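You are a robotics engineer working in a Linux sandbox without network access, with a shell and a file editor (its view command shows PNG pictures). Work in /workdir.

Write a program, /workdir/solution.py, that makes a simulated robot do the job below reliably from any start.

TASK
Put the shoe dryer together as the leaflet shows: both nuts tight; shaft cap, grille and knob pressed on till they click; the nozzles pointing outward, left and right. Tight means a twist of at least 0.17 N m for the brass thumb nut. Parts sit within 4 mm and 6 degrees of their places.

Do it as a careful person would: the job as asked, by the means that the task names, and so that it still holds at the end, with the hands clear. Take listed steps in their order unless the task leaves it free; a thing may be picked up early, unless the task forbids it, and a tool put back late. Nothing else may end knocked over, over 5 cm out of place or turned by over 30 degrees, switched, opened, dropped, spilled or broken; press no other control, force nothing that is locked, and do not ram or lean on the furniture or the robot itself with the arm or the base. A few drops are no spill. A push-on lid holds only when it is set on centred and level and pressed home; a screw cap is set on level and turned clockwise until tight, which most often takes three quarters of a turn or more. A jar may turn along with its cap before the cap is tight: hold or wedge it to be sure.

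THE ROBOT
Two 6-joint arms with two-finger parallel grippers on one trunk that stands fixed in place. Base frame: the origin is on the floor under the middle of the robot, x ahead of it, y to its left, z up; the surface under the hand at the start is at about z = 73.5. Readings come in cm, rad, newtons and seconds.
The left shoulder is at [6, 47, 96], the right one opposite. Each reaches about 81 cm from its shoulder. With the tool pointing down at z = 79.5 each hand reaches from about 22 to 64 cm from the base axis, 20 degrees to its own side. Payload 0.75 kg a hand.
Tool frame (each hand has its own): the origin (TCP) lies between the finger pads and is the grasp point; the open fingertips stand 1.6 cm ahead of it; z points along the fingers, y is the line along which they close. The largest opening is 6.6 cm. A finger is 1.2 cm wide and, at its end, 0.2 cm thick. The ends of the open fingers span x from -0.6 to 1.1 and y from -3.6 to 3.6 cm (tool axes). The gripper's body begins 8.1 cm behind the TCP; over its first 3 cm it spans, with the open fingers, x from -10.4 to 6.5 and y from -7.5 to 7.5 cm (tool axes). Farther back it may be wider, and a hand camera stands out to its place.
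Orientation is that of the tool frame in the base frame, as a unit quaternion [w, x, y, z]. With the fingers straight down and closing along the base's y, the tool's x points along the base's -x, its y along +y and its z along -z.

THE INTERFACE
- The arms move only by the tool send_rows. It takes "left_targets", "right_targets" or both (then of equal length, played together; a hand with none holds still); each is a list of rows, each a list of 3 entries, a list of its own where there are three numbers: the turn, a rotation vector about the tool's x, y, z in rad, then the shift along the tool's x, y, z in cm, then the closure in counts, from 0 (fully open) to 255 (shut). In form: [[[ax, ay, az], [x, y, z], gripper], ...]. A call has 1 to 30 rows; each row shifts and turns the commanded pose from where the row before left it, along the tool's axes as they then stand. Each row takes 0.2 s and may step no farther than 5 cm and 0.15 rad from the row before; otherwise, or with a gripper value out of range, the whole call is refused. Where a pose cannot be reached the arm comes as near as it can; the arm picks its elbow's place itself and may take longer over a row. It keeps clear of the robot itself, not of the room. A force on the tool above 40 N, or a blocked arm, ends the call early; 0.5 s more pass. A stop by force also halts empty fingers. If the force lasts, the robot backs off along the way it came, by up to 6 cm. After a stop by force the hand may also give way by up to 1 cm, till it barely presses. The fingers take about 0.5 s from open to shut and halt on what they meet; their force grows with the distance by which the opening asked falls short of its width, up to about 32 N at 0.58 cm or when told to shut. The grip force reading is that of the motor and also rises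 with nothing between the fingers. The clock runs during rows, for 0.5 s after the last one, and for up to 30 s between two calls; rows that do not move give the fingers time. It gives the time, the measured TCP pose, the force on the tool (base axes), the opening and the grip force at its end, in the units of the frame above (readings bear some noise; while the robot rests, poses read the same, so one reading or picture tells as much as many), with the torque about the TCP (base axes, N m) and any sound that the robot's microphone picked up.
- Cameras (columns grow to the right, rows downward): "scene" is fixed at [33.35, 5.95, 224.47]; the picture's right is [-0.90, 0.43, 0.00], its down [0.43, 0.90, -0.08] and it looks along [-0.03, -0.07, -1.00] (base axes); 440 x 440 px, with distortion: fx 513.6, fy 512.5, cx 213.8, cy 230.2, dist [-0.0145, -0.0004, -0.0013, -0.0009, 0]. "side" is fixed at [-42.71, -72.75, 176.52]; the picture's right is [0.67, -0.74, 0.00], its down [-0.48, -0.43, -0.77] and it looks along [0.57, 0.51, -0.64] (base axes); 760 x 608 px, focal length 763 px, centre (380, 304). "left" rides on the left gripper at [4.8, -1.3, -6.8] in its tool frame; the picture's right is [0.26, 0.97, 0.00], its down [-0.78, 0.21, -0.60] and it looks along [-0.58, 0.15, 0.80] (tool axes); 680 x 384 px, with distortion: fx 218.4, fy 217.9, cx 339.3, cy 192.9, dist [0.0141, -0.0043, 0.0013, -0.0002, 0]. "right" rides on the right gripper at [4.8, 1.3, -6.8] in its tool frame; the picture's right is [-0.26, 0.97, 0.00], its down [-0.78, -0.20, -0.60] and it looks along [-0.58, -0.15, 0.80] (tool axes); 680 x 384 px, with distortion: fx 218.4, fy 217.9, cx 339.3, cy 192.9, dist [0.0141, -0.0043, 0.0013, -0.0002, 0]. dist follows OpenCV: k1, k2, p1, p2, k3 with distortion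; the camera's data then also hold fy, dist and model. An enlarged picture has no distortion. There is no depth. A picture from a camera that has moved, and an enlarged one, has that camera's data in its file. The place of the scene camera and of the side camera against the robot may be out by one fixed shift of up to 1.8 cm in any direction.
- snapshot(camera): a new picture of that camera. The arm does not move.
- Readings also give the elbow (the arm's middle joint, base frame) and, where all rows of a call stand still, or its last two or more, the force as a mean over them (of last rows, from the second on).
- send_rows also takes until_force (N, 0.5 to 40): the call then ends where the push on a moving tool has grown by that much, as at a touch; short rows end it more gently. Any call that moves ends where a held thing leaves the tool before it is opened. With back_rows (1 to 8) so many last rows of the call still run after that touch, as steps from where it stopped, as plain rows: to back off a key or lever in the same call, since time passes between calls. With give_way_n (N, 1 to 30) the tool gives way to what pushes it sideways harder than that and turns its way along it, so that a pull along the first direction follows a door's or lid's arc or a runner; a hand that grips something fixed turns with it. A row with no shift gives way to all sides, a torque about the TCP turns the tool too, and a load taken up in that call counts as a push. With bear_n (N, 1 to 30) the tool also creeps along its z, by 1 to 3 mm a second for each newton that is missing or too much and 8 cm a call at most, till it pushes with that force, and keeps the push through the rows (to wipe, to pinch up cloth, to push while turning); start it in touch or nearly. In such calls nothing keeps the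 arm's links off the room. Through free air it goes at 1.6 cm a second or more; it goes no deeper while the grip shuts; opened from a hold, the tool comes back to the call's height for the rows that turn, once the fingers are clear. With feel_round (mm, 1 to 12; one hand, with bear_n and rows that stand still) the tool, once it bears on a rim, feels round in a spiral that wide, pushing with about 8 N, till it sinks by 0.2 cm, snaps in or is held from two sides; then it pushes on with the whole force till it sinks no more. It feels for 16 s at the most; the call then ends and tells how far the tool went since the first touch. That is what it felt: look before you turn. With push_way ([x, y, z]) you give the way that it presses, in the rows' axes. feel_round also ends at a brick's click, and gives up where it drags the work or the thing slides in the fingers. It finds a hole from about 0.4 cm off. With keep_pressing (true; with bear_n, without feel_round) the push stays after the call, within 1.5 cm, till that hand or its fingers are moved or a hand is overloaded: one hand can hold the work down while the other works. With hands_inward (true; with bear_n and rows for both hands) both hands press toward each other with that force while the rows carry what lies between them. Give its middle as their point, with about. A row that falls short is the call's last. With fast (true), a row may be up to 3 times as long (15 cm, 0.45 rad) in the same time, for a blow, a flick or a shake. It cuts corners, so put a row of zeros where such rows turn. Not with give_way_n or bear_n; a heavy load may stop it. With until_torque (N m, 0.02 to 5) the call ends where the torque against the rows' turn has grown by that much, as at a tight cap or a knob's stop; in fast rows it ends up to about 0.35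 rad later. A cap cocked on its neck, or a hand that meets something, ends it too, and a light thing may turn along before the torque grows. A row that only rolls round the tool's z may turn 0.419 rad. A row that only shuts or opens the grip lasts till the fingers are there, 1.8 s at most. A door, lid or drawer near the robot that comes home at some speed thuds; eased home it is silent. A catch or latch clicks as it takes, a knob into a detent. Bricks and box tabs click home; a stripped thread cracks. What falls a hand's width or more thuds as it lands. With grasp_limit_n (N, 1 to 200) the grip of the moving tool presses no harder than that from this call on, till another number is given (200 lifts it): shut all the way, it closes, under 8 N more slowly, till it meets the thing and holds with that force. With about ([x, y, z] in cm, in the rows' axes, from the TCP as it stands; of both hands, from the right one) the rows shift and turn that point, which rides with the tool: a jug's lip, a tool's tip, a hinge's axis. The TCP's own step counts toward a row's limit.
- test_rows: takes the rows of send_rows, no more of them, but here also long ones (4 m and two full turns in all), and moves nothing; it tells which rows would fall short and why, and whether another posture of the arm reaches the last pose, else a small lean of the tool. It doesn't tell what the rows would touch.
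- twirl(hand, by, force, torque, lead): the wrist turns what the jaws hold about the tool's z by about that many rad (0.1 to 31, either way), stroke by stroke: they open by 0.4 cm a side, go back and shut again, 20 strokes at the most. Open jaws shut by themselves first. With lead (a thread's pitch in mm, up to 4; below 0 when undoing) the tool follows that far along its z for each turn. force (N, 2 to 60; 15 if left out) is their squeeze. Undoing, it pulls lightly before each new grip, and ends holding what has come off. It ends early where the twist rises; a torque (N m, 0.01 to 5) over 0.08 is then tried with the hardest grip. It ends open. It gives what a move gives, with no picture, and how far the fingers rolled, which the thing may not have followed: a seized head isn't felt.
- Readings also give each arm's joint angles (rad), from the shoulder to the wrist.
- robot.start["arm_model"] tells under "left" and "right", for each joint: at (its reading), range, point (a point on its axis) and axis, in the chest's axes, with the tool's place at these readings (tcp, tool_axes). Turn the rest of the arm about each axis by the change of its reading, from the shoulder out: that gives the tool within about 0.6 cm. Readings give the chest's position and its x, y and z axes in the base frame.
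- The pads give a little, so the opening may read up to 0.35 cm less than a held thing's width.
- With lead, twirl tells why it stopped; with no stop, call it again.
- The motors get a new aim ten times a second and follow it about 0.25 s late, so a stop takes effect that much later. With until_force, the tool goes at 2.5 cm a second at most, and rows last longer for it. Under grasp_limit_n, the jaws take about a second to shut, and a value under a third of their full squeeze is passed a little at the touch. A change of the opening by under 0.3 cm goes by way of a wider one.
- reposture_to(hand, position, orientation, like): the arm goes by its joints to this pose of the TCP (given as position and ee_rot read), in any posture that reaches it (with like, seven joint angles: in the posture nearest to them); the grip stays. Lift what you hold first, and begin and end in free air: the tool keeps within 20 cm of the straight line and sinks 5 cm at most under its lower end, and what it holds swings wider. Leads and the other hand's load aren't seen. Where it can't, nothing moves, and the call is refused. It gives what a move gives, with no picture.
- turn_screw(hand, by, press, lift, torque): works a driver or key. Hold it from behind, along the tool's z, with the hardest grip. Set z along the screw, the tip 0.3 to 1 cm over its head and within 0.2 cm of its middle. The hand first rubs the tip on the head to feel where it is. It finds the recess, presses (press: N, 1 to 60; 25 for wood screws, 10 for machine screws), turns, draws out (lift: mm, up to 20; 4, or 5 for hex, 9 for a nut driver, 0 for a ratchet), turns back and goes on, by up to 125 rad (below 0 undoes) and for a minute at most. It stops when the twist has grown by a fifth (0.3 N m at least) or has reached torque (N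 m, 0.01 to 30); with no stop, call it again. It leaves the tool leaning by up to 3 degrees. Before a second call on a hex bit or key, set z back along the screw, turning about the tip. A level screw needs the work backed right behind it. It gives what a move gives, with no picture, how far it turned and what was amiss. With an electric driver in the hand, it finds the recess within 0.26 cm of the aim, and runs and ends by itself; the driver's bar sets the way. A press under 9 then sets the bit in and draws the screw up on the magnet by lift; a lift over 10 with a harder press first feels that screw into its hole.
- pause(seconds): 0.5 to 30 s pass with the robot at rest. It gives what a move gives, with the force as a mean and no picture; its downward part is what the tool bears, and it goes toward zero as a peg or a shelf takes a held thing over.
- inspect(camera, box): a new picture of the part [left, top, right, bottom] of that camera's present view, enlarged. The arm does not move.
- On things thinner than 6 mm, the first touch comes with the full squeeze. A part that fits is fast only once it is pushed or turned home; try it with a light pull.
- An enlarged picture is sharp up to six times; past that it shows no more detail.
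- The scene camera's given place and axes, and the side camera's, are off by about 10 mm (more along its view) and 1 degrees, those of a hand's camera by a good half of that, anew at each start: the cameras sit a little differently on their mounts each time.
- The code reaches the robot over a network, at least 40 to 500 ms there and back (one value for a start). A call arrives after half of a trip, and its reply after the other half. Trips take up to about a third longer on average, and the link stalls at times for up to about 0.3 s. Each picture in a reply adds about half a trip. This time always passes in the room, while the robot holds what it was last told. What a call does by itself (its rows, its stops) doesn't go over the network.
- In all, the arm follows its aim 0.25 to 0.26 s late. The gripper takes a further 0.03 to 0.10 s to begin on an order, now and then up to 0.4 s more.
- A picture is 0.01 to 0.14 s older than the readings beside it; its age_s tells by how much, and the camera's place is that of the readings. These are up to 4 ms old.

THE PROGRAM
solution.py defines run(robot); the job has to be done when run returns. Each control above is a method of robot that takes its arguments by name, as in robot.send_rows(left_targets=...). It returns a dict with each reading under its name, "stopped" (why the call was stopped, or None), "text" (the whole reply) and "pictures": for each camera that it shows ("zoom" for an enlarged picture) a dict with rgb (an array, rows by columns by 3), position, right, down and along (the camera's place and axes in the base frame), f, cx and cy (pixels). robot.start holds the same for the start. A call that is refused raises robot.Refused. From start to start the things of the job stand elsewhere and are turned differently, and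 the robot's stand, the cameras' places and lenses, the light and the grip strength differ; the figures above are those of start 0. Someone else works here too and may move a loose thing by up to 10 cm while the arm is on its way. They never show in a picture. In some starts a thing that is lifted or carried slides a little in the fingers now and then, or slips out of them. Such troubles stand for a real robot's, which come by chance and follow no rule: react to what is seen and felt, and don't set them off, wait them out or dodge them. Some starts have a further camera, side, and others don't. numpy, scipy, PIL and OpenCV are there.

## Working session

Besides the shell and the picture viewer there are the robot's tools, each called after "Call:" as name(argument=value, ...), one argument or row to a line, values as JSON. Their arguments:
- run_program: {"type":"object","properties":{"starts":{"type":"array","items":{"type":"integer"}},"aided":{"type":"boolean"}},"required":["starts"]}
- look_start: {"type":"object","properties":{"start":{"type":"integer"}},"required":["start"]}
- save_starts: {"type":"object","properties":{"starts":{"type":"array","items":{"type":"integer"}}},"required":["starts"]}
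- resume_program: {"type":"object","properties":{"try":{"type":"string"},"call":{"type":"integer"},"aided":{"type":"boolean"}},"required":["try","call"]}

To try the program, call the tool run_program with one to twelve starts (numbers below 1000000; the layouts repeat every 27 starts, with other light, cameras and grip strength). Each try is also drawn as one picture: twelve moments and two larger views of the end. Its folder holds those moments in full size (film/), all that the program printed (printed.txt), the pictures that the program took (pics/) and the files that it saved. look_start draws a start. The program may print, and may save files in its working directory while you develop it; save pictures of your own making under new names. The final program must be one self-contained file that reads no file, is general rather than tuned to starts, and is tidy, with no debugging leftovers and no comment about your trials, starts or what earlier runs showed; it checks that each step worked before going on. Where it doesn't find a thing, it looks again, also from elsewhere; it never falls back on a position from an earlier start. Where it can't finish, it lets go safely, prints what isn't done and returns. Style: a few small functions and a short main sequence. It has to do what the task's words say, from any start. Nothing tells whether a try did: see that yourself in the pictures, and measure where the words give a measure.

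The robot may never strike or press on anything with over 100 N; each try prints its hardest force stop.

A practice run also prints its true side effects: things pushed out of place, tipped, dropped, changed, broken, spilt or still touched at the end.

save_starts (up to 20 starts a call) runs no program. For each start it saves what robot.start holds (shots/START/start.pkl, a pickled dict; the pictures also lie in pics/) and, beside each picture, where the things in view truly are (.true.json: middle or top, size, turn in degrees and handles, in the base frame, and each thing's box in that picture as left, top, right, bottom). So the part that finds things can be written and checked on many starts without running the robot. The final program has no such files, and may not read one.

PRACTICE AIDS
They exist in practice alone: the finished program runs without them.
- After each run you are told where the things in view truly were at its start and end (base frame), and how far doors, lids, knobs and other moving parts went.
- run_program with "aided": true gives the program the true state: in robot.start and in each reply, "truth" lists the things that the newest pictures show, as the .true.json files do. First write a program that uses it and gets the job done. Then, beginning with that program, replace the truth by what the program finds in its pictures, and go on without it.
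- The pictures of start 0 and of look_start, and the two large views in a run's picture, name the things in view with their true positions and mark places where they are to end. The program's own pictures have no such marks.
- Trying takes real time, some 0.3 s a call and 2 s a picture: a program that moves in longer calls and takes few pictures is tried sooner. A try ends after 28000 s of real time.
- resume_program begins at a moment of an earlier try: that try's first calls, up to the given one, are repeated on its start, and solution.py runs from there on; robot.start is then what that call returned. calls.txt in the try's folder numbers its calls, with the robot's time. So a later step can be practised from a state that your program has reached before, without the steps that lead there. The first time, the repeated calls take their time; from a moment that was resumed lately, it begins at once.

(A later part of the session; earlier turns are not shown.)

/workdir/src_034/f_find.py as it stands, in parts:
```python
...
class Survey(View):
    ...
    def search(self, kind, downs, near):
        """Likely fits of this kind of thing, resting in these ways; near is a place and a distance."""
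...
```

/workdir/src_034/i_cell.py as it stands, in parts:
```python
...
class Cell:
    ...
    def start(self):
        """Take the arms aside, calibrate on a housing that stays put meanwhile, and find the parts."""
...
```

View /workdir/v/a.png

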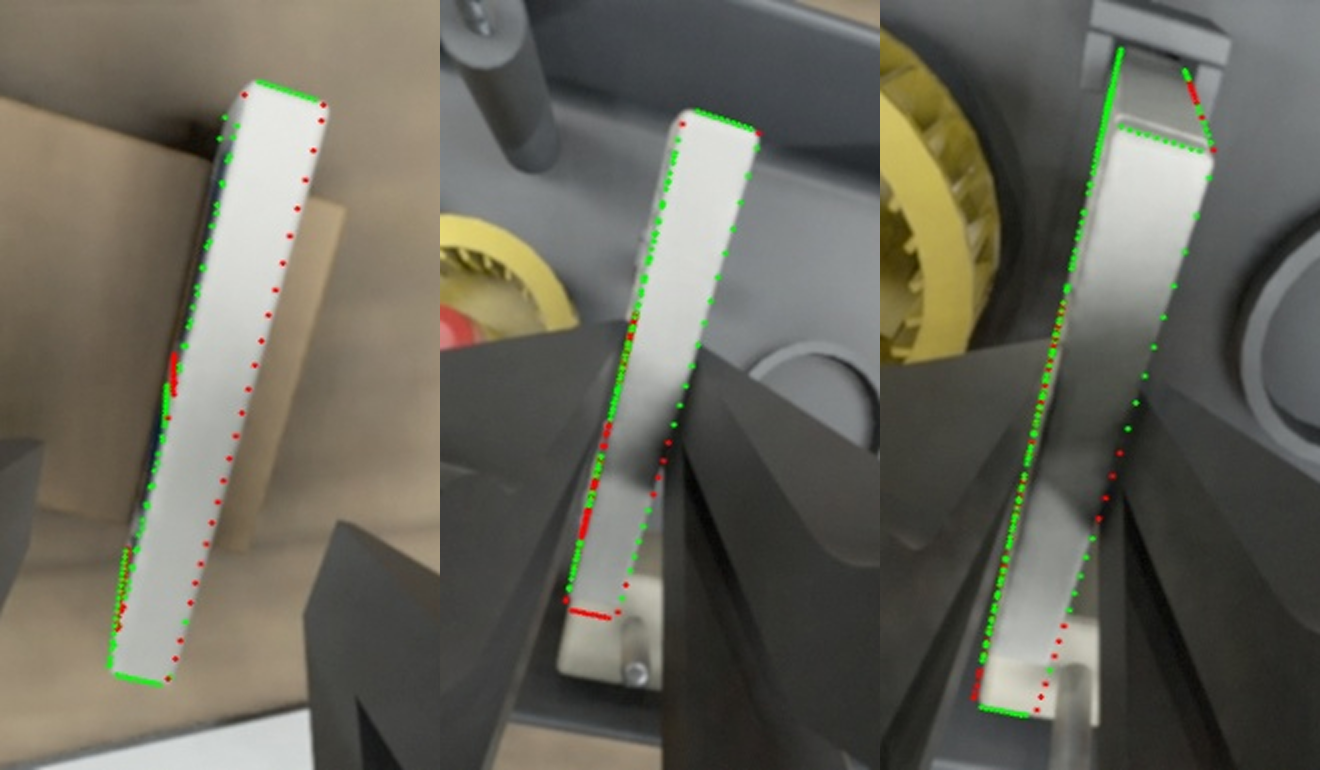

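```bash
cd /workdir; rm -f v/a.png; cat > q4.py <<'E'
import re,glob,sys,cv2,numpy as np
kind=sys.argv[1]; ims=[]
for f in sorted(sum((glob.glob('runs/%s_start*/log.txt'%r) for r in sys.argv[2:]),[])):
    L=open(f).read(); out=[]
    for b in re.findall(r'(?s)MOVE %s \w+ True.*?(?=\nMOVE|\Z)'%kind,L):
        b=b.split('Trouble')[0] if 'FINAL' not in b else b[:b.index('FINAL')+70]
        n=len(re.findall(r'\n      0 \[',b))
        if not n: continue
        pre=b[:re.search(r'\n      0 \[',b).start()]
        o=int(re.findall(r'hold .*\n +\[o(\d+)',pre)[-1]); steps=len(re.findall(r'\n      \d+ \[',b))
        holds=re.findall(r'hold (\S+) \d+ \S+ \[(.*)\]',pre)
        out.append('%d att %d steps o%d '%(n,steps,o)+' '.join('%s/%.0f'%(s,float(v.split()[4])) for s,v in holds))
        if len(out)<3:
            im=cv2.imread(f[:-7]+'o/%03d.jpg'%o)[:,250:450].copy(); cv2.putText(im,f.split('start')[1][:-8]+' a%d s%d'%(n,steps),(2,16),0,.6,(0,255,255),2); ims.append(cv2.resize(im,(150,288),interpolation=cv2.INTER_AREA))
    print(f[5:-8],' | '.join(out))
while len(ims)%12: ims.append(ims[0]*0)
cv2.imwrite('v/a.png',np.vstack([np.hstack(ims[i:i+12]) for i in range(0,len(ims),12)]))
E
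python q4.py filter 033 034 | cut -c1-250
```

```text
033_start103 
033_start106 2 att 24 steps o60 0.56/-0 0.5/1 0.51/-1 | 1 att 9 steps o79 0.75/-0 0.68/-0 0.72/-0 | 1 att 12 steps o91 0.54/-0 0.51/-0 0.5/0
033_start81 1 att 9 steps o45 0.58/-0 0.54/0 0.56/-0 | 1 att 11 steps o57 0.63/-2 0.58/0 0.58/-0 | 1 att 8 steps o69 0.56/-0 0.57/0 0.64/-0
033_start83 1 att 11 steps o45 0.68/-0 0.59/0 0.6/-0 | 1 att 8 steps o57 0.67/-0 0.59/0 0.66/-0
033_start86 1 att 8 steps o55 0.55/-1 0.56/-0 0.56/1 | 1 att 9 steps o67 0.58/0 0.62/0 0.63/0
033_start88 1 att 16 steps o36 0.56/-0 0.59/-0 0.61/0 | 1 att 9 steps o48 0.54/0 0.61/0 0.62/-0
033_start91 1 att 11 steps o51 0.64/-0 0.64/-0 0.65/-0 | 1 att 8 steps o63 0.64/-0 0.66/-0 0.62/0
033_start94 1 att 12 steps o52 0.53/-0 0.49/0 0.5/-0 | 1 att 9 steps o64 0.53/-1 0.54/0 0.53/0
033_start95 1 att 7 steps o51 0.49/-1 0.53/-1 0.52/-0 | 1 att 7 steps o63 0.72/0 0.66/0 0.71/-0 | 1 att 11 steps o76 0.5/-2 0.5/-0 0.48/-0
033_start97 1 att 10 steps o65 0.51/-0 0.57/0 0.57/-0 | 1 att 9 steps o77 0.51/-0 0.57/0 0.54/0
033_start98 1 att 12 steps o55 0.64/0 0.62/-0 0.61/-0 | 1 att 9 steps o67 0.65/-0 0.63/0 0.59/-0
033_start99 7 att 191 steps o70 0.47/-1 0.52/-0 0.52/-1
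034_start103 1 att 25 steps o42 0.53/-1 0.59/0 0.62/0 | 1 att 5 steps o54 0.52/-1 0.62/-0 0.62/1
034_start163 1 att 27 steps o50 0.57/-1 0.6/-0 0.56/0 | 1 att 8 steps o62 0.66/-1 0.6/0 0.63/-0 | 1 att 11 steps o74 0.55/-1 0.61/1 0.6/-0
034_start165 1 att 13 steps o53 0.54/-0 0.57/0 0.57/0 | 1 att 11 steps o65 0.51/-1 0.53/-1 0.59/-4 | 1 att 8 steps o77 0.56/-0 0.57/0 0.57/-0
034_start166 1 att 3 steps o35 0.52/0 0.66/2 0.69/0 | 1 att 13 steps o47 0.58/0 0.6/0 0.55/0
034_start170 1 att 12 steps o40 0.67/0 0.62/-0 0.56/-1 | 1 att 9 steps o52 0.64/-0 0.59/0 0.59/0
034_start171 1 att 11 steps o50 0.51/0 0.54/-0 0.53/-0 | 1 att 14 steps o62 0.57/-0 0.59/0 0.59/0
034_start173 1 att 10 steps o50 0.57/-1 0.49/0 0.51/0 | 1 att 13 steps o62 0.58/-0 0.62/-2 0.64/-0 | 1 att 9 steps o74 0.57/-1 0.51/0 0.52/0
034_start181 1 att 11 steps o35 0.69/-0 0.69/0 0.7/-0 | 1 att 9 steps o47 0.7/0 0.72/-0 0.71/-0
034_start182 5 att 49 steps o54 0.45/-20 0.51/19 0.51/-1 | 5 att 67 steps o93 0.58/1 0.52/2 0.51/2 | 4 att 94 steps o134 0.47/3 0.51/-0 0.46/0 | 3 att 41 steps o165 0.58/-0 0.49/0 0.52/0 | 7 att 120 steps o190 0.61/-3 0.55/-0 0.55/0
034_start186 1 att 8 steps o72 0.58/1 0.52/-2 0.54/-0 | 1 att 11 steps o84 0.51/-0 0.57/0 0.57/0
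034_start188 1 att 20 steps o40 0.59/-1 0.66/0 0.66/-0 | 1 att 11 steps o58 0.64/-0 0.65/0 0.67/-0 | 1 att 17 steps o70 0.58/-0 0.64/-0 0.64/-0
034_start99 5 att 35 steps o65 0.51/0 0.47/-0 0.47/3 | 1 att 9 steps o115 0.51/-1 0.5/0 0.5/0
```

View /workdir/v/a.png

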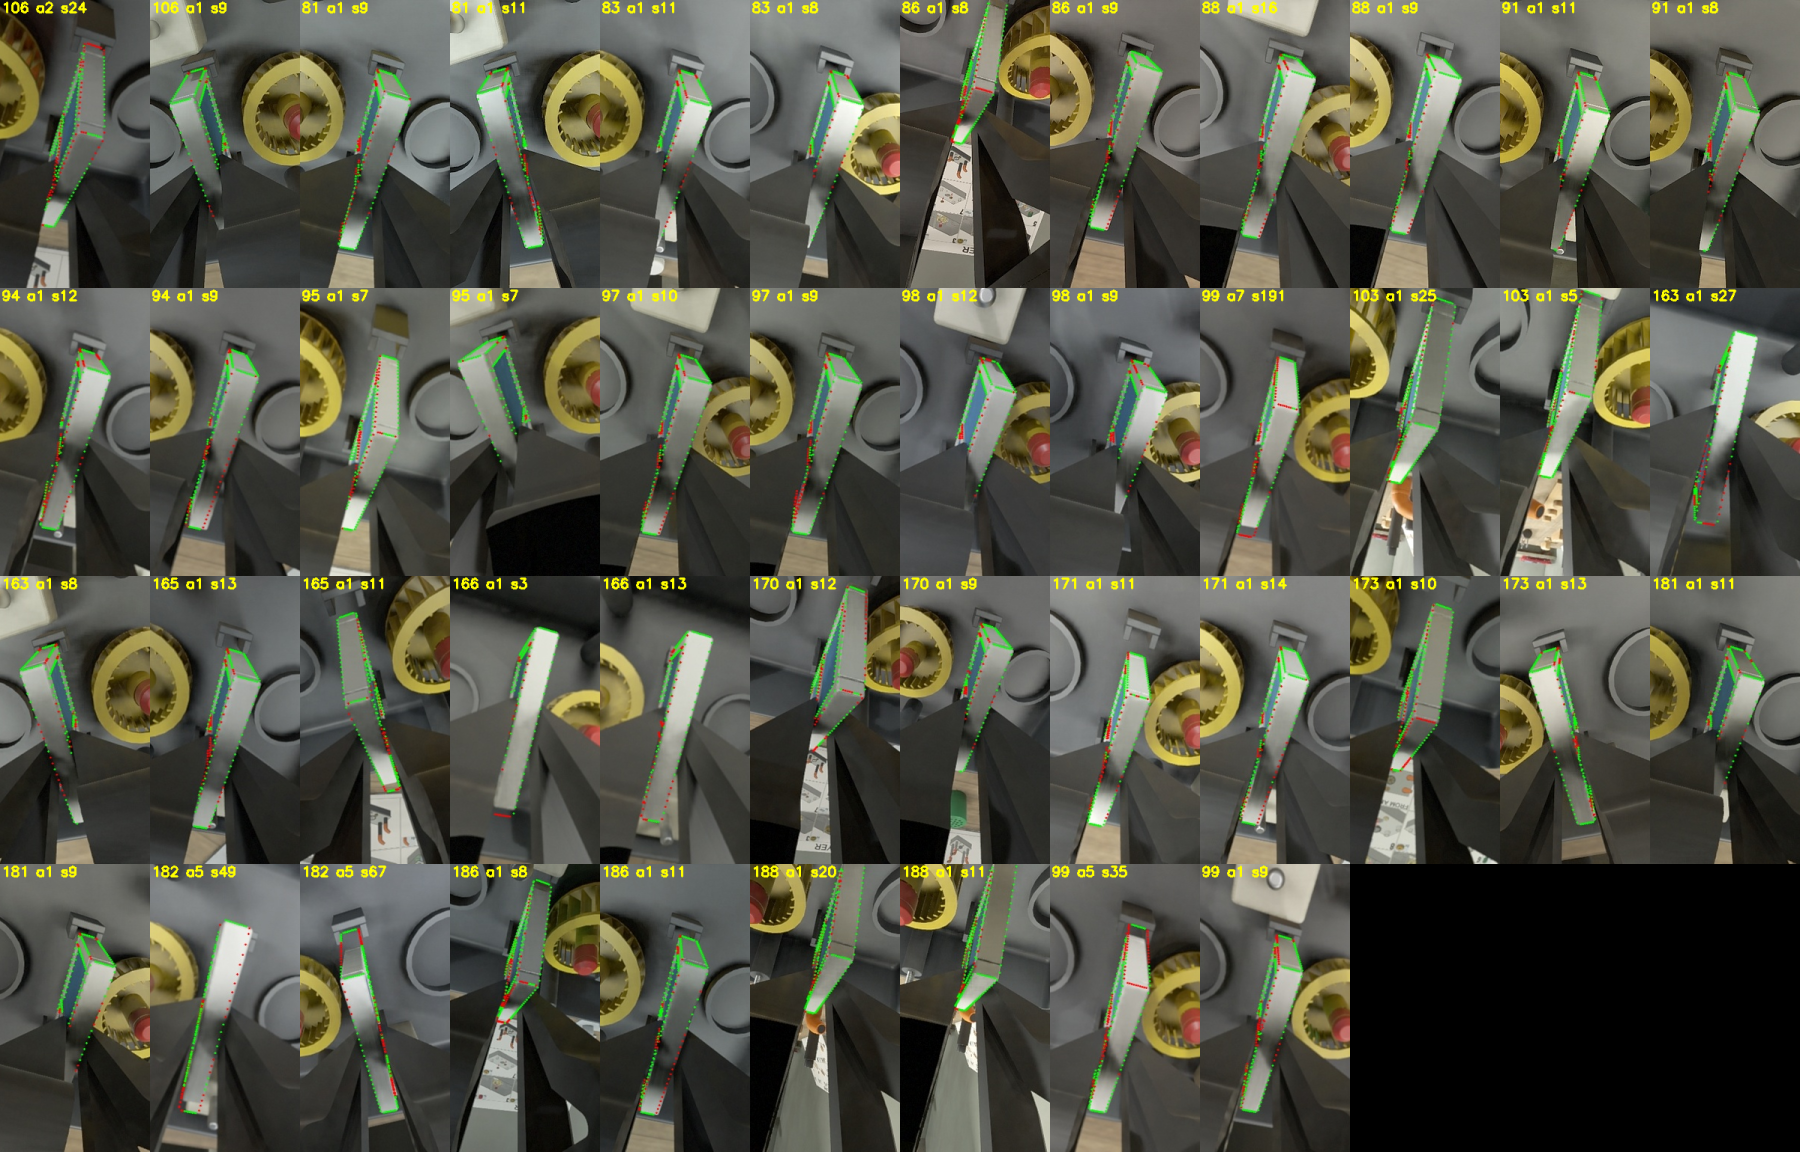

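```bash
cd /workdir && wc -l src/*.py && cat src/a_geom.py src/b_models.py
```

```text
   244 src/a_geom.py
   143 src/b_models.py
   212 src/c_track.py
   160 src/d_chain.py
   200 src/e_arm.py
   210 src/f_find.py
   186 src/g_plan.py
   292 src/h_bench.py
   277 src/i_cell.py
   448 src/j_hands.py
   163 src/k_job.py
  2535 total
import collections
import copy
import functools
import itertools
import math
import re

import cv2
import numpy as np
from scipy.interpolate import CubicSpline
from scipy.spatial import ConvexHull
from scipy.spatial.transform import Rotation

TABLE = 73.5
UP = np.array([0.0, 0.0, 1.0])
DEG = math.pi / 180
inv = np.linalg.inv
norm = np.linalg.norm


# ---------------------------------------------------------------- poses

def pose(place=(0, 0, 0), axes=None):
    T = np.eye(4)
    T[:3, 3] = place
    if axes is not None:
        T[:3, :3] = axes
    return T


def turn(vector):
    return cv2.Rodrigues(np.array(vector, float))[0]


def turn_of(axes):
    return Rotation.from_matrix(axes).as_rotvec()


def cross(a, b):
    return a[..., [1, 2, 0]] * b[..., [2, 0, 1]] - a[..., [2, 0, 1]] * b[..., [1, 2, 0]]


def flat(x, y, z, yaw=0.0):
    return pose((x, y, z), turn((0, 0, yaw)))


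def yaw_of(T):
    return math.atan2(T[1, 0] - T[0, 1], T[0, 0] + T[1, 1])


def unit(v):
    return v / np.maximum(norm(v, axis=-1, keepdims=True), 1e-9)


def carry(T, points):
    return np.asarray(points, float) @ T[:3, :3].T + T[:3, 3]


def shifted(T, shift):
    return pose(T[:3, 3] + shift, T[:3, :3])


def raised(T, height):
    """One pose or many, this much higher."""
    return T + pose(height * UP) - np.eye(4)


def nudged(T, step, pivot):
    """T shifted by step[:3] and turned by step[3:] about pivot."""
    R = turn(step[3:])
    return pose(pivot + step[:3] + R @ (T[:3, 3] - pivot), R @ T[:3, :3])


def offset(T, start, point=(0, 0, 0)):
    """Shift of a body point and turn that lead from start to T."""
    return np.r_[carry(T, point) - carry(start, point), turn_of(T[:3, :3] @ start[:3, :3].T)]


def between(a, b):
    """The shortest turn from direction a to direction b."""
    axis = cross(a, b)
    return turn(unit(axis) * math.atan2(norm(axis), np.dot(a, b)))


def angle_between(a, b):
    return math.atan2(norm(cross(a, b)), np.dot(a, b))


# ---------------------------------------------------------------- shapes

class Hull:
    """A convex solid."""

    def __init__(self, corners, planes=None):
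        if planes is None:
            hull = ConvexHull(corners)
            corners = hull.points[hull.vertices]
            planes = np.unique(hull.equations.round(5), axis=0)
        self.corners, self.planes = corners, planes
        self.middle = corners.mean(0)
        self.radius = norm(corners - self.middle, axis=1).max()

    def moved(self, T):
        normals = self.planes[:, :3] @ T[:3, :3].T
        return Hull(carry(T, self.corners), np.c_[normals, self.planes[:, 3] - normals @ T[:3, 3]])

    def gap(self, points):
        return (points @ self.planes[:, :3].T + self.planes[:, 3]).max(-1)

    def hides(self, points, eye, skin=0.04):
        rays = eye - points
        along = np.clip(((self.middle - points) * rays).sum(1) / (rays * rays).sum(1), 0, 1)
        hidden = norm(points + along[:, None] * rays - self.middle, axis=1) < self.radius
        if hidden.any():
            height = points[hidden] @ self.planes[:, :3].T + self.planes[:, 3] + skin
            rate = rays[hidden] @ self.planes[:, :3].T
            cut = -height / np.where(abs(rate) < 1e-9, 1e-9, rate)
            enter = np.where(rate < 0, cut, 0).max(1)
            hidden[hidden] = np.maximum(enter, 0) < np.where(rate >= 0, cut, 1).min(1)
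        return hidden


class Shape:
    """What a thing shows: sharp edges (point, tangent, shade), round sections whose
    outline depends on the view (centre, axis, shade, radius, taper) and solid hulls.
    Shade is 1 where the inner (left) side is the lighter one, -1 the darker, 0 either."""

    def __init__(self, edges=(), sections=(), hulls=()):
        self.edges = np.reshape(edges, (-1, 7))
        self.sections = np.reshape(sections, (-1, 9))
        self.hulls = list(hulls)

    def __add__(self, other):
        return Shape(np.r_[self.edges, other.edges], np.r_[self.sections, other.sections],
                     self.hulls + other.hulls)

    def moved(self, T):
        def move(rows):
            return np.c_[carry(T, rows[:, :3]), rows[:, 3:6] @ T[:3, :3].T, rows[:, 6:]]
        return Shape(move(self.edges), move(self.sections), [h.moved(T) for h in self.hulls])

    def at(self, *places):
        return sum((self.moved(flat(*p)) for p in places), Shape())

    def corners(self):
        return np.concatenate([h.corners for h in self.hulls] or [self.edges[:, :3]])

    def middle(self):
        return (self.corners.min(0) + self.corners.max(0)) / 2

    def radius(self):
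        return norm(self.corners - self.middle, axis=1).max()

    def body(self):
        """Points spread through the inside."""
        points = np.random.default_rng(0).uniform(self.corners.min(0), self.corners.max(0), (1000, 3))
        return points[np.min([h.gap(points) for h in self.hulls], 0) < -0.08][:40]

    def contours(self, eye):
        """Points and tangents of all edges and outlines, as seen from eye."""
        centre, axis, shade, radius, taper = np.split(self.sections, [3, 6, 7, 8], axis=1)
        rise = ((eye - centre) * axis).sum(1, keepdims=True)
        across = eye - centre - rise * axis
        cos = (radius + taper * rise) / np.maximum(norm(across, axis=1, keepdims=True), 1e-6)
        sin = np.sqrt(np.clip(1 - cos ** 2, 0, 1))
        rows = [self.edges]
        for side in (-1, 1):
            out = cos * unit(across) + side * sin * cross(axis, unit(across))
            point = centre + radius * out
            tangent = unit(cross(eye - point, out - taper * axis))
            rows.append(np.c_[point, tangent, shade][abs(cos[:, 0]) < 0.97])
        return np.concatenate(rows)


def circle(radius, z, shade=0, count=None):
    a = np.linspace(0, 2 * math.pi, count or 16 + 12 * round(radius * 2), endpoint=False)
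    return Shape([(radius * math.cos(t), radius * math.sin(t), z, -math.sin(t), math.cos(t), 0, shade) for t in a])


def path(points, shade=0, spacing=0.25):
    shape = Shape()
    for a, b in itertools.pairwise(np.array(points, float)):
        count = max(1, round(norm(b - a) / spacing))
        shape += Shape([(*(a + (k + 0.5) / count * (b - a)), *unit(b - a), shade) for k in range(count)])
    return shape


def rectangle(x, y, z, shade=0, corner=0.0, spacing=0.25):
    """The level outline from -x to x and -y to y, its corners rounded."""
    angles = np.linspace(0, math.pi / 2, 4 if corner else 1)
    points = [(a * (x - corner) + corner * math.cos(t), b * (y - corner) + corner * math.sin(t), z)
              for k, (a, b) in enumerate([(1, 1), (-1, 1), (-1, -1), (1, -1)]) for t in angles + k * math.pi / 2]
    return path(points + points[:1], shade, spacing)


def solid(*spans):
    return Shape(hulls=[Hull(np.array(list(itertools.product(*spans)), float))])


def block(x, y, low, high, shade=0, spacing=0.25):
    shape = solid((-x, x), (-y, y), (low, high)) + rectangle(x, y, high, shade, 0, spacing)
    for a, b in itertools.product((-x, x), (-y, y)):
        shape += path([(a, b, low), (a, b, high)], 0, spacing)
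    return shape


def cone(r0, z0, r1, z1, shade=0, spacing=0.2):
    count = max(1, round((z1 - z0) / spacing))
    steps = (np.arange(count) + 0.5) / count
    sections = [(0, 0, z0 + s * (z1 - z0), 0, 0, 1, shade, r0 + s * (r1 - r0), (r1 - r0) / (z1 - z0)) for s in steps]
    corners = np.r_[circle(r0, z0, 0, 14).edges, circle(r1, z1, 0, 14).edges][:, :3]
    return Shape(sections=sections, hulls=[Hull(corners)])


def rod(radius, low, high, shade=0, spacing=0.2):
    return cone(radius, low, radius, high, shade, spacing)


def ring(inner, outer, z):
    """A level ring that is lighter than what lies beside it."""
    return circle(inner, z, -1) + circle(outer, z, 1)


def bead(edges, radius, shade=0):
    """A rounded edge whose middle line runs along the given edges."""
    rows = edges.edges
    return Shape(sections=np.c_[rows[:, :6], np.tile((shade, radius, 0), (len(rows), 1))])


def horn(knots, count=28):
    """A bent pipe through the knots (x, z, radius); also the pose of its mouth."""
    curve = CubicSpline(np.linspace(0, 1, len(knots)), knots)
    steps = np.linspace(0, 1, count + 1)
    sections, frames = [], []
    for (x, z, r), (dx, dz, dr) in zip(curve(steps), curve(steps, 1)):
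        frames.append(pose((x, 0, z), turn((0, math.atan2(dx, dz), 0))))
        sections.append((x, 0, z, *frames[-1][:3, 2], 0, r, dr / math.hypot(dx, dz)))
    rims = [circle(s[7] - 0.02, 0, 0, 12).moved(T).edges[:, :3] for s, T in zip(sections, frames)]
    hulls = [Hull(np.r_[a, b]) for a, b in itertools.pairwise(rims[::4])]
    return Shape(sections=sections, hulls=hulls), frames[-1]


# ---------------------------------------------------------------- the parts (cm, origin under the middle)

FEET, RIM, DECK, SPIGOT = 0.2, 6.0, 6.4, 2.2
RINGS = [(9.2, 0), (-9.2, 0)]
GUIDES = [(4.2, 0), (-4.2, 0)]
STUDS = [(0, 5.6), (0, -5.6)]
TIMER = (5.2, -5.2)
SPIGOTS = [(10.2, 4.0), (-10.2, 4.0), (10.2, -4.0), (-10.2, -4.0)]
PEGS = [(x, 0) for x in (-10.65, -3.55, 3.55, 10.65)]
MARKS = {"housing": block(1.49, 1.28, 0.4, 5.12, 1, 0.3).at((5.22, -5.3, 0)),
         "lid": circle(0.435, 0.4, -1).at((*TIMER, 0)), "nut": circle(0.32, 1.56, -1, 30)}
PLATFORM = solid((-20, 17.5), (-61, 61), (76.8, 84.2)) + rod(9, 84.2, 100).at((6, 47, 0), (6, -47, 0))


def at_height(spots, z):
    return [(x, y, z) for x, y in spots]


def pin(radius, low, high, face, shade):
    return rod(radius, low, high - 0.2, shade) + circle(face, high, 1)


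def box_shape():
    """The outside of the housing."""
    shape = rectangle(13.35, 7.45, 0.1, -1, 0.9, 0.5) + solid((-13.2, 13.2), (-7.2, 7.2), (0, 0.4))
    for k in (-1, 1):
        shape += solid((-13.0, 13.0), (k * 7.1, k * 7.5), (0.2, 5.85))
        shape += solid((k * 13.1, k * 13.5), (-7.0, 7.0), (0.2, 5.85))
    return shape


def pins_shape():
    """The studs and the timer's shaft."""
    return (pin(0.24, RIM, 7.85, 0.21, 0).at(*at_height(STUDS, 0))
            + pin(0.295, 5.2, 7.3, 0.21, -1).at((*TIMER, 0)))


def inside_shape():
    """What the open housing shows."""
    corners = [(0.79, 2.72), (0.79, 3.59), (-0.79, 3.59), (-0.79, 2.72), (-0.49, 2.72), (-0.49, 3.31),
               (0.49, 3.31), (0.49, 2.72), (0.79, 2.72)]
    guide = path(at_height(corners, 3.4), 1) + solid((-0.75, 0.75), (2.75, 3.55), (0.4, 3.3))
    return (bead(rectangle(13.3, 7.28, 5.8, 0, 0.65, 0.4), 0.16)
            + ring(2.09, 2.41, 1.5).at(*at_height(RINGS, 0))
            + guide.at(*[(x, y, 0, a) for x, y in GUIDES for a in (0, math.pi)])
            + circle(2.04, 1.53, 1) + pin(0.29, 1.7, 4.75, 0.19, -1)
            + (rod(0.79, 0.4, RIM, -1, 0.4) + circle(0.79, RIM)).at(*at_height(STUDS, 0))
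            + MARKS["housing"])


def lid_shape():
    spigot = (rod(1.3, 0.4, 2.15) + cone(1.3, 2.15, 1.19, 2.6) + ring(0.98, 1.19, 2.6) + circle(1.3, 0.4, -1))
    return (solid((-13.5, 13.5), (-7.5, 7.5), (0, 0.4)) + rectangle(13.5, 7.5, 0.4, 1, 0, 0.4)
            + circle(2.37, 0.4, -1) + circle(0.36, 0.4, -1).at(*at_height(STUDS, 0))
            + MARKS["lid"] + spigot.at(*at_height(SPIGOTS, 0)))


def filter_shape():
    window = (path([(2.8, -0.38, 0.4), (2.8, -0.38, 4.38), (0.2, -0.38, 4.38), (0.2, -0.38, 0.4)], -1, 0.2)
              + path([(0.2, -0.27, 0.4), (2.8, -0.27, 0.4)], -1))
    half = (window.at((0, 0, 0), (-3, 0, 0)) + path([(-3.17, -0.38, 4.77), (3.17, -0.38, 4.77)], 1)
            + path([(3.18, -0.3, 4.78), (3.18, 0.3, 4.78)], 1, 0.06) + path([(3.18, -0.3, 0.02), (3.18, 0.3, 0.02)], 0, 0.06)
            + path([(3.18, -0.38, 4.7), (3.18, -0.38, 0.02), (-3.18, -0.38, 0.02), (-3.18, -0.38, 4.7)]))
    half += solid((2.8, 3.2), (-0.4, 0.4), (0, 4.8))
    return (half.at((0, 0, 0, 0), (0, 0, 0, math.pi)) + solid((-3.2, 3.2), (-0.28, 0.28), (0, 4.8))
            + solid((-3.2, 3.2), (-0.4, 0.4), (4.38, 4.8)))


def grille_shape():
    rings = sum((circle(r, 1.17) for r in (2.19, 1.8, 1.59, 1.2, 0.99, 0.6)), Shape())
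    return rod(2.8, 0.28, 1.17) + circle(2.8, 0.28) + circle(2.8, 1.17) + rod(2.3, 0, 0.28) + rings


def tube_shape(height):
    shoulder = height - SPIGOT
    return (rod(1.7, 0, shoulder - 0.04, -1) + circle(1.71, 0, -1) + circle(1.68, shoulder - 0.04)
            + rod(1.3, shoulder, height - 0.3) + cone(1.3, height - 0.3, 1.15, height)
            + circle(1.15, height) + circle(1.0, height, -1))


def nozzle_shape():
    pipe, mouth = horn([(0.03, 2.4, 1.76), (0.215, 4.1, 1.56), (1.12, 5.165, 1.484),
                        (2.67, 5.93, 1.287), (4.22, 6.47, 1.05)])
    opening = circle(0.845, 0.03, -1, 44) + circle(0.97, 0.03, 0, 24)
    return pipe + opening.moved(mouth) + rod(1.7, 0, 2.4) + circle(1.7, 0) + circle(1.4, 0)


SHAPES = {
    "housing": box_shape() + pins_shape() + inside_shape(),
    "closed housing": box_shape() + pins_shape() + lid_shape().at((0, 0, RIM)),
    "lid": lid_shape(),
    "fan": (Shape(hulls=rod(2.7, 0, 2.2).hulls) + ring(2.09, 2.7, 2.2) + ring(0.35, 0.7, 2.2)
            + circle(2.68, 0) + circle(2.7, 2.0, 1)),
    "cap": (rod(0.7, 0, 1.2, 0, 0.1) + circle(0.7, 0, 0, 40) + circle(0.7, 1.2, 0, 40)
            + cone(0.7, 1.2, 0.37, 1.5) + circle(0.37, 1.5, 1, 30)),
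    "filter": filter_shape(),
    "pot": rod(2.0, 0, 4.0) + circle(1.99, 0.05) + bead(circle(1.8, 3.97), 0.2) + Shape(hulls=rod(1.85, 4, 4.2).hulls),
    "nut": (rod(1.19, 0.66, 1.56, 0, 0.1) + circle(1.19, 0.66, 0, 50) + circle(1.17, 1.56, 0, 70) + MARKS["nut"]
            + Shape(hulls=rod(0.55, 0, 0.66).hulls)),
    "grille": grille_shape(),
    "knob": rod(1.2, 0, 1.35, 0, 0.1) + circle(1.19, 0, 0, 50) + circle(1.14, 1.46, 1, 70),
    "long tube": tube_shape(14.2),
    "short tube": tube_shape(8.2),
    "nozzle": nozzle_shape(),
    "rack": block(12.6, 2.4, 0, 0.8, 1, 0.4) + (rod(1.1, 0.8, 2.0) + circle(1.1, 2.0)).at(*at_height(PEGS, 0)),
    "stand": block(2.7, 3.8, 0, 2.4),
}


def finger_edges(width):
    """The fingers' outline as the hand camera sees it, in the tool frame."""
    shape = Shape()
    for k in (-1, 1):
        corners = [(1.49, 1.58, -1.5), (0.89, 0.15, 1.6), (0.89, 0, 1.6), (-0.12, 0, 1.6), (-2.09, 0.56, -4)]
        shape += path([(x, k * (width / 2 + y), z) for x, y, z in corners], -k, 0.12)
    return shape


FINGER = np.array([(1.6, -0.15, 0.9, 0, 0.2), (-1.5, -1.25, 1.5, 0.3, 1.6),
                   (-5.5, -2.9, 3.1, 0.7, 3.1), (-8.1, -3, 3, 0.9, 3.1)])
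PALM = [((-3, 3), (-8.2, 8.2), (-11, -8)), ((-11, -3), (-2.9, 2.9), (-14.5, -9.6)),
        ((3, 6.7), (-2.7, 2.7), (-11, -6.5)), ((-3.8, 3.8), (-3.8, 3.8), (-24, -11))]
PALM_HULLS = [solid(*spans).hulls[0] for spans in PALM]


def finger_hulls(width, margin=0.0):
    return [Hull(np.array([(x, k * (width / 2 + y), z + margin) for z, x0, x1, y0, y1 in FINGER
                           for x in (x0 - margin, x1 + margin) for y in (y0 - margin, y1 + margin)])) for k in (-1, 1)]


@functools.cache
def hand_points(width):
    """Points on the skin of the hand, in the tool frame; the fingers come first."""
    points = []
    for z in (1.6, 1.1, 0.5, -0.2, -1, -2, -3.2, -4.5, -6):
        x0, x1, y0, y1 = (np.interp(-z, -FINGER[:, 0], column) for column in FINGER.T[1:])
        points += [(x, k * (width / 2 + y), z) for x in np.linspace(x0, x1, 3) for y in (y0, y1) for k in (-1, 1)]
    for spans in PALM:
        grid = itertools.product(*[np.linspace(a, b, 2 + int((b - a) / 2.8)) for a, b in spans])
        points += [p for p in grid if any(v in span for v, span in zip(p, spans))]
    return np.array(points)
```

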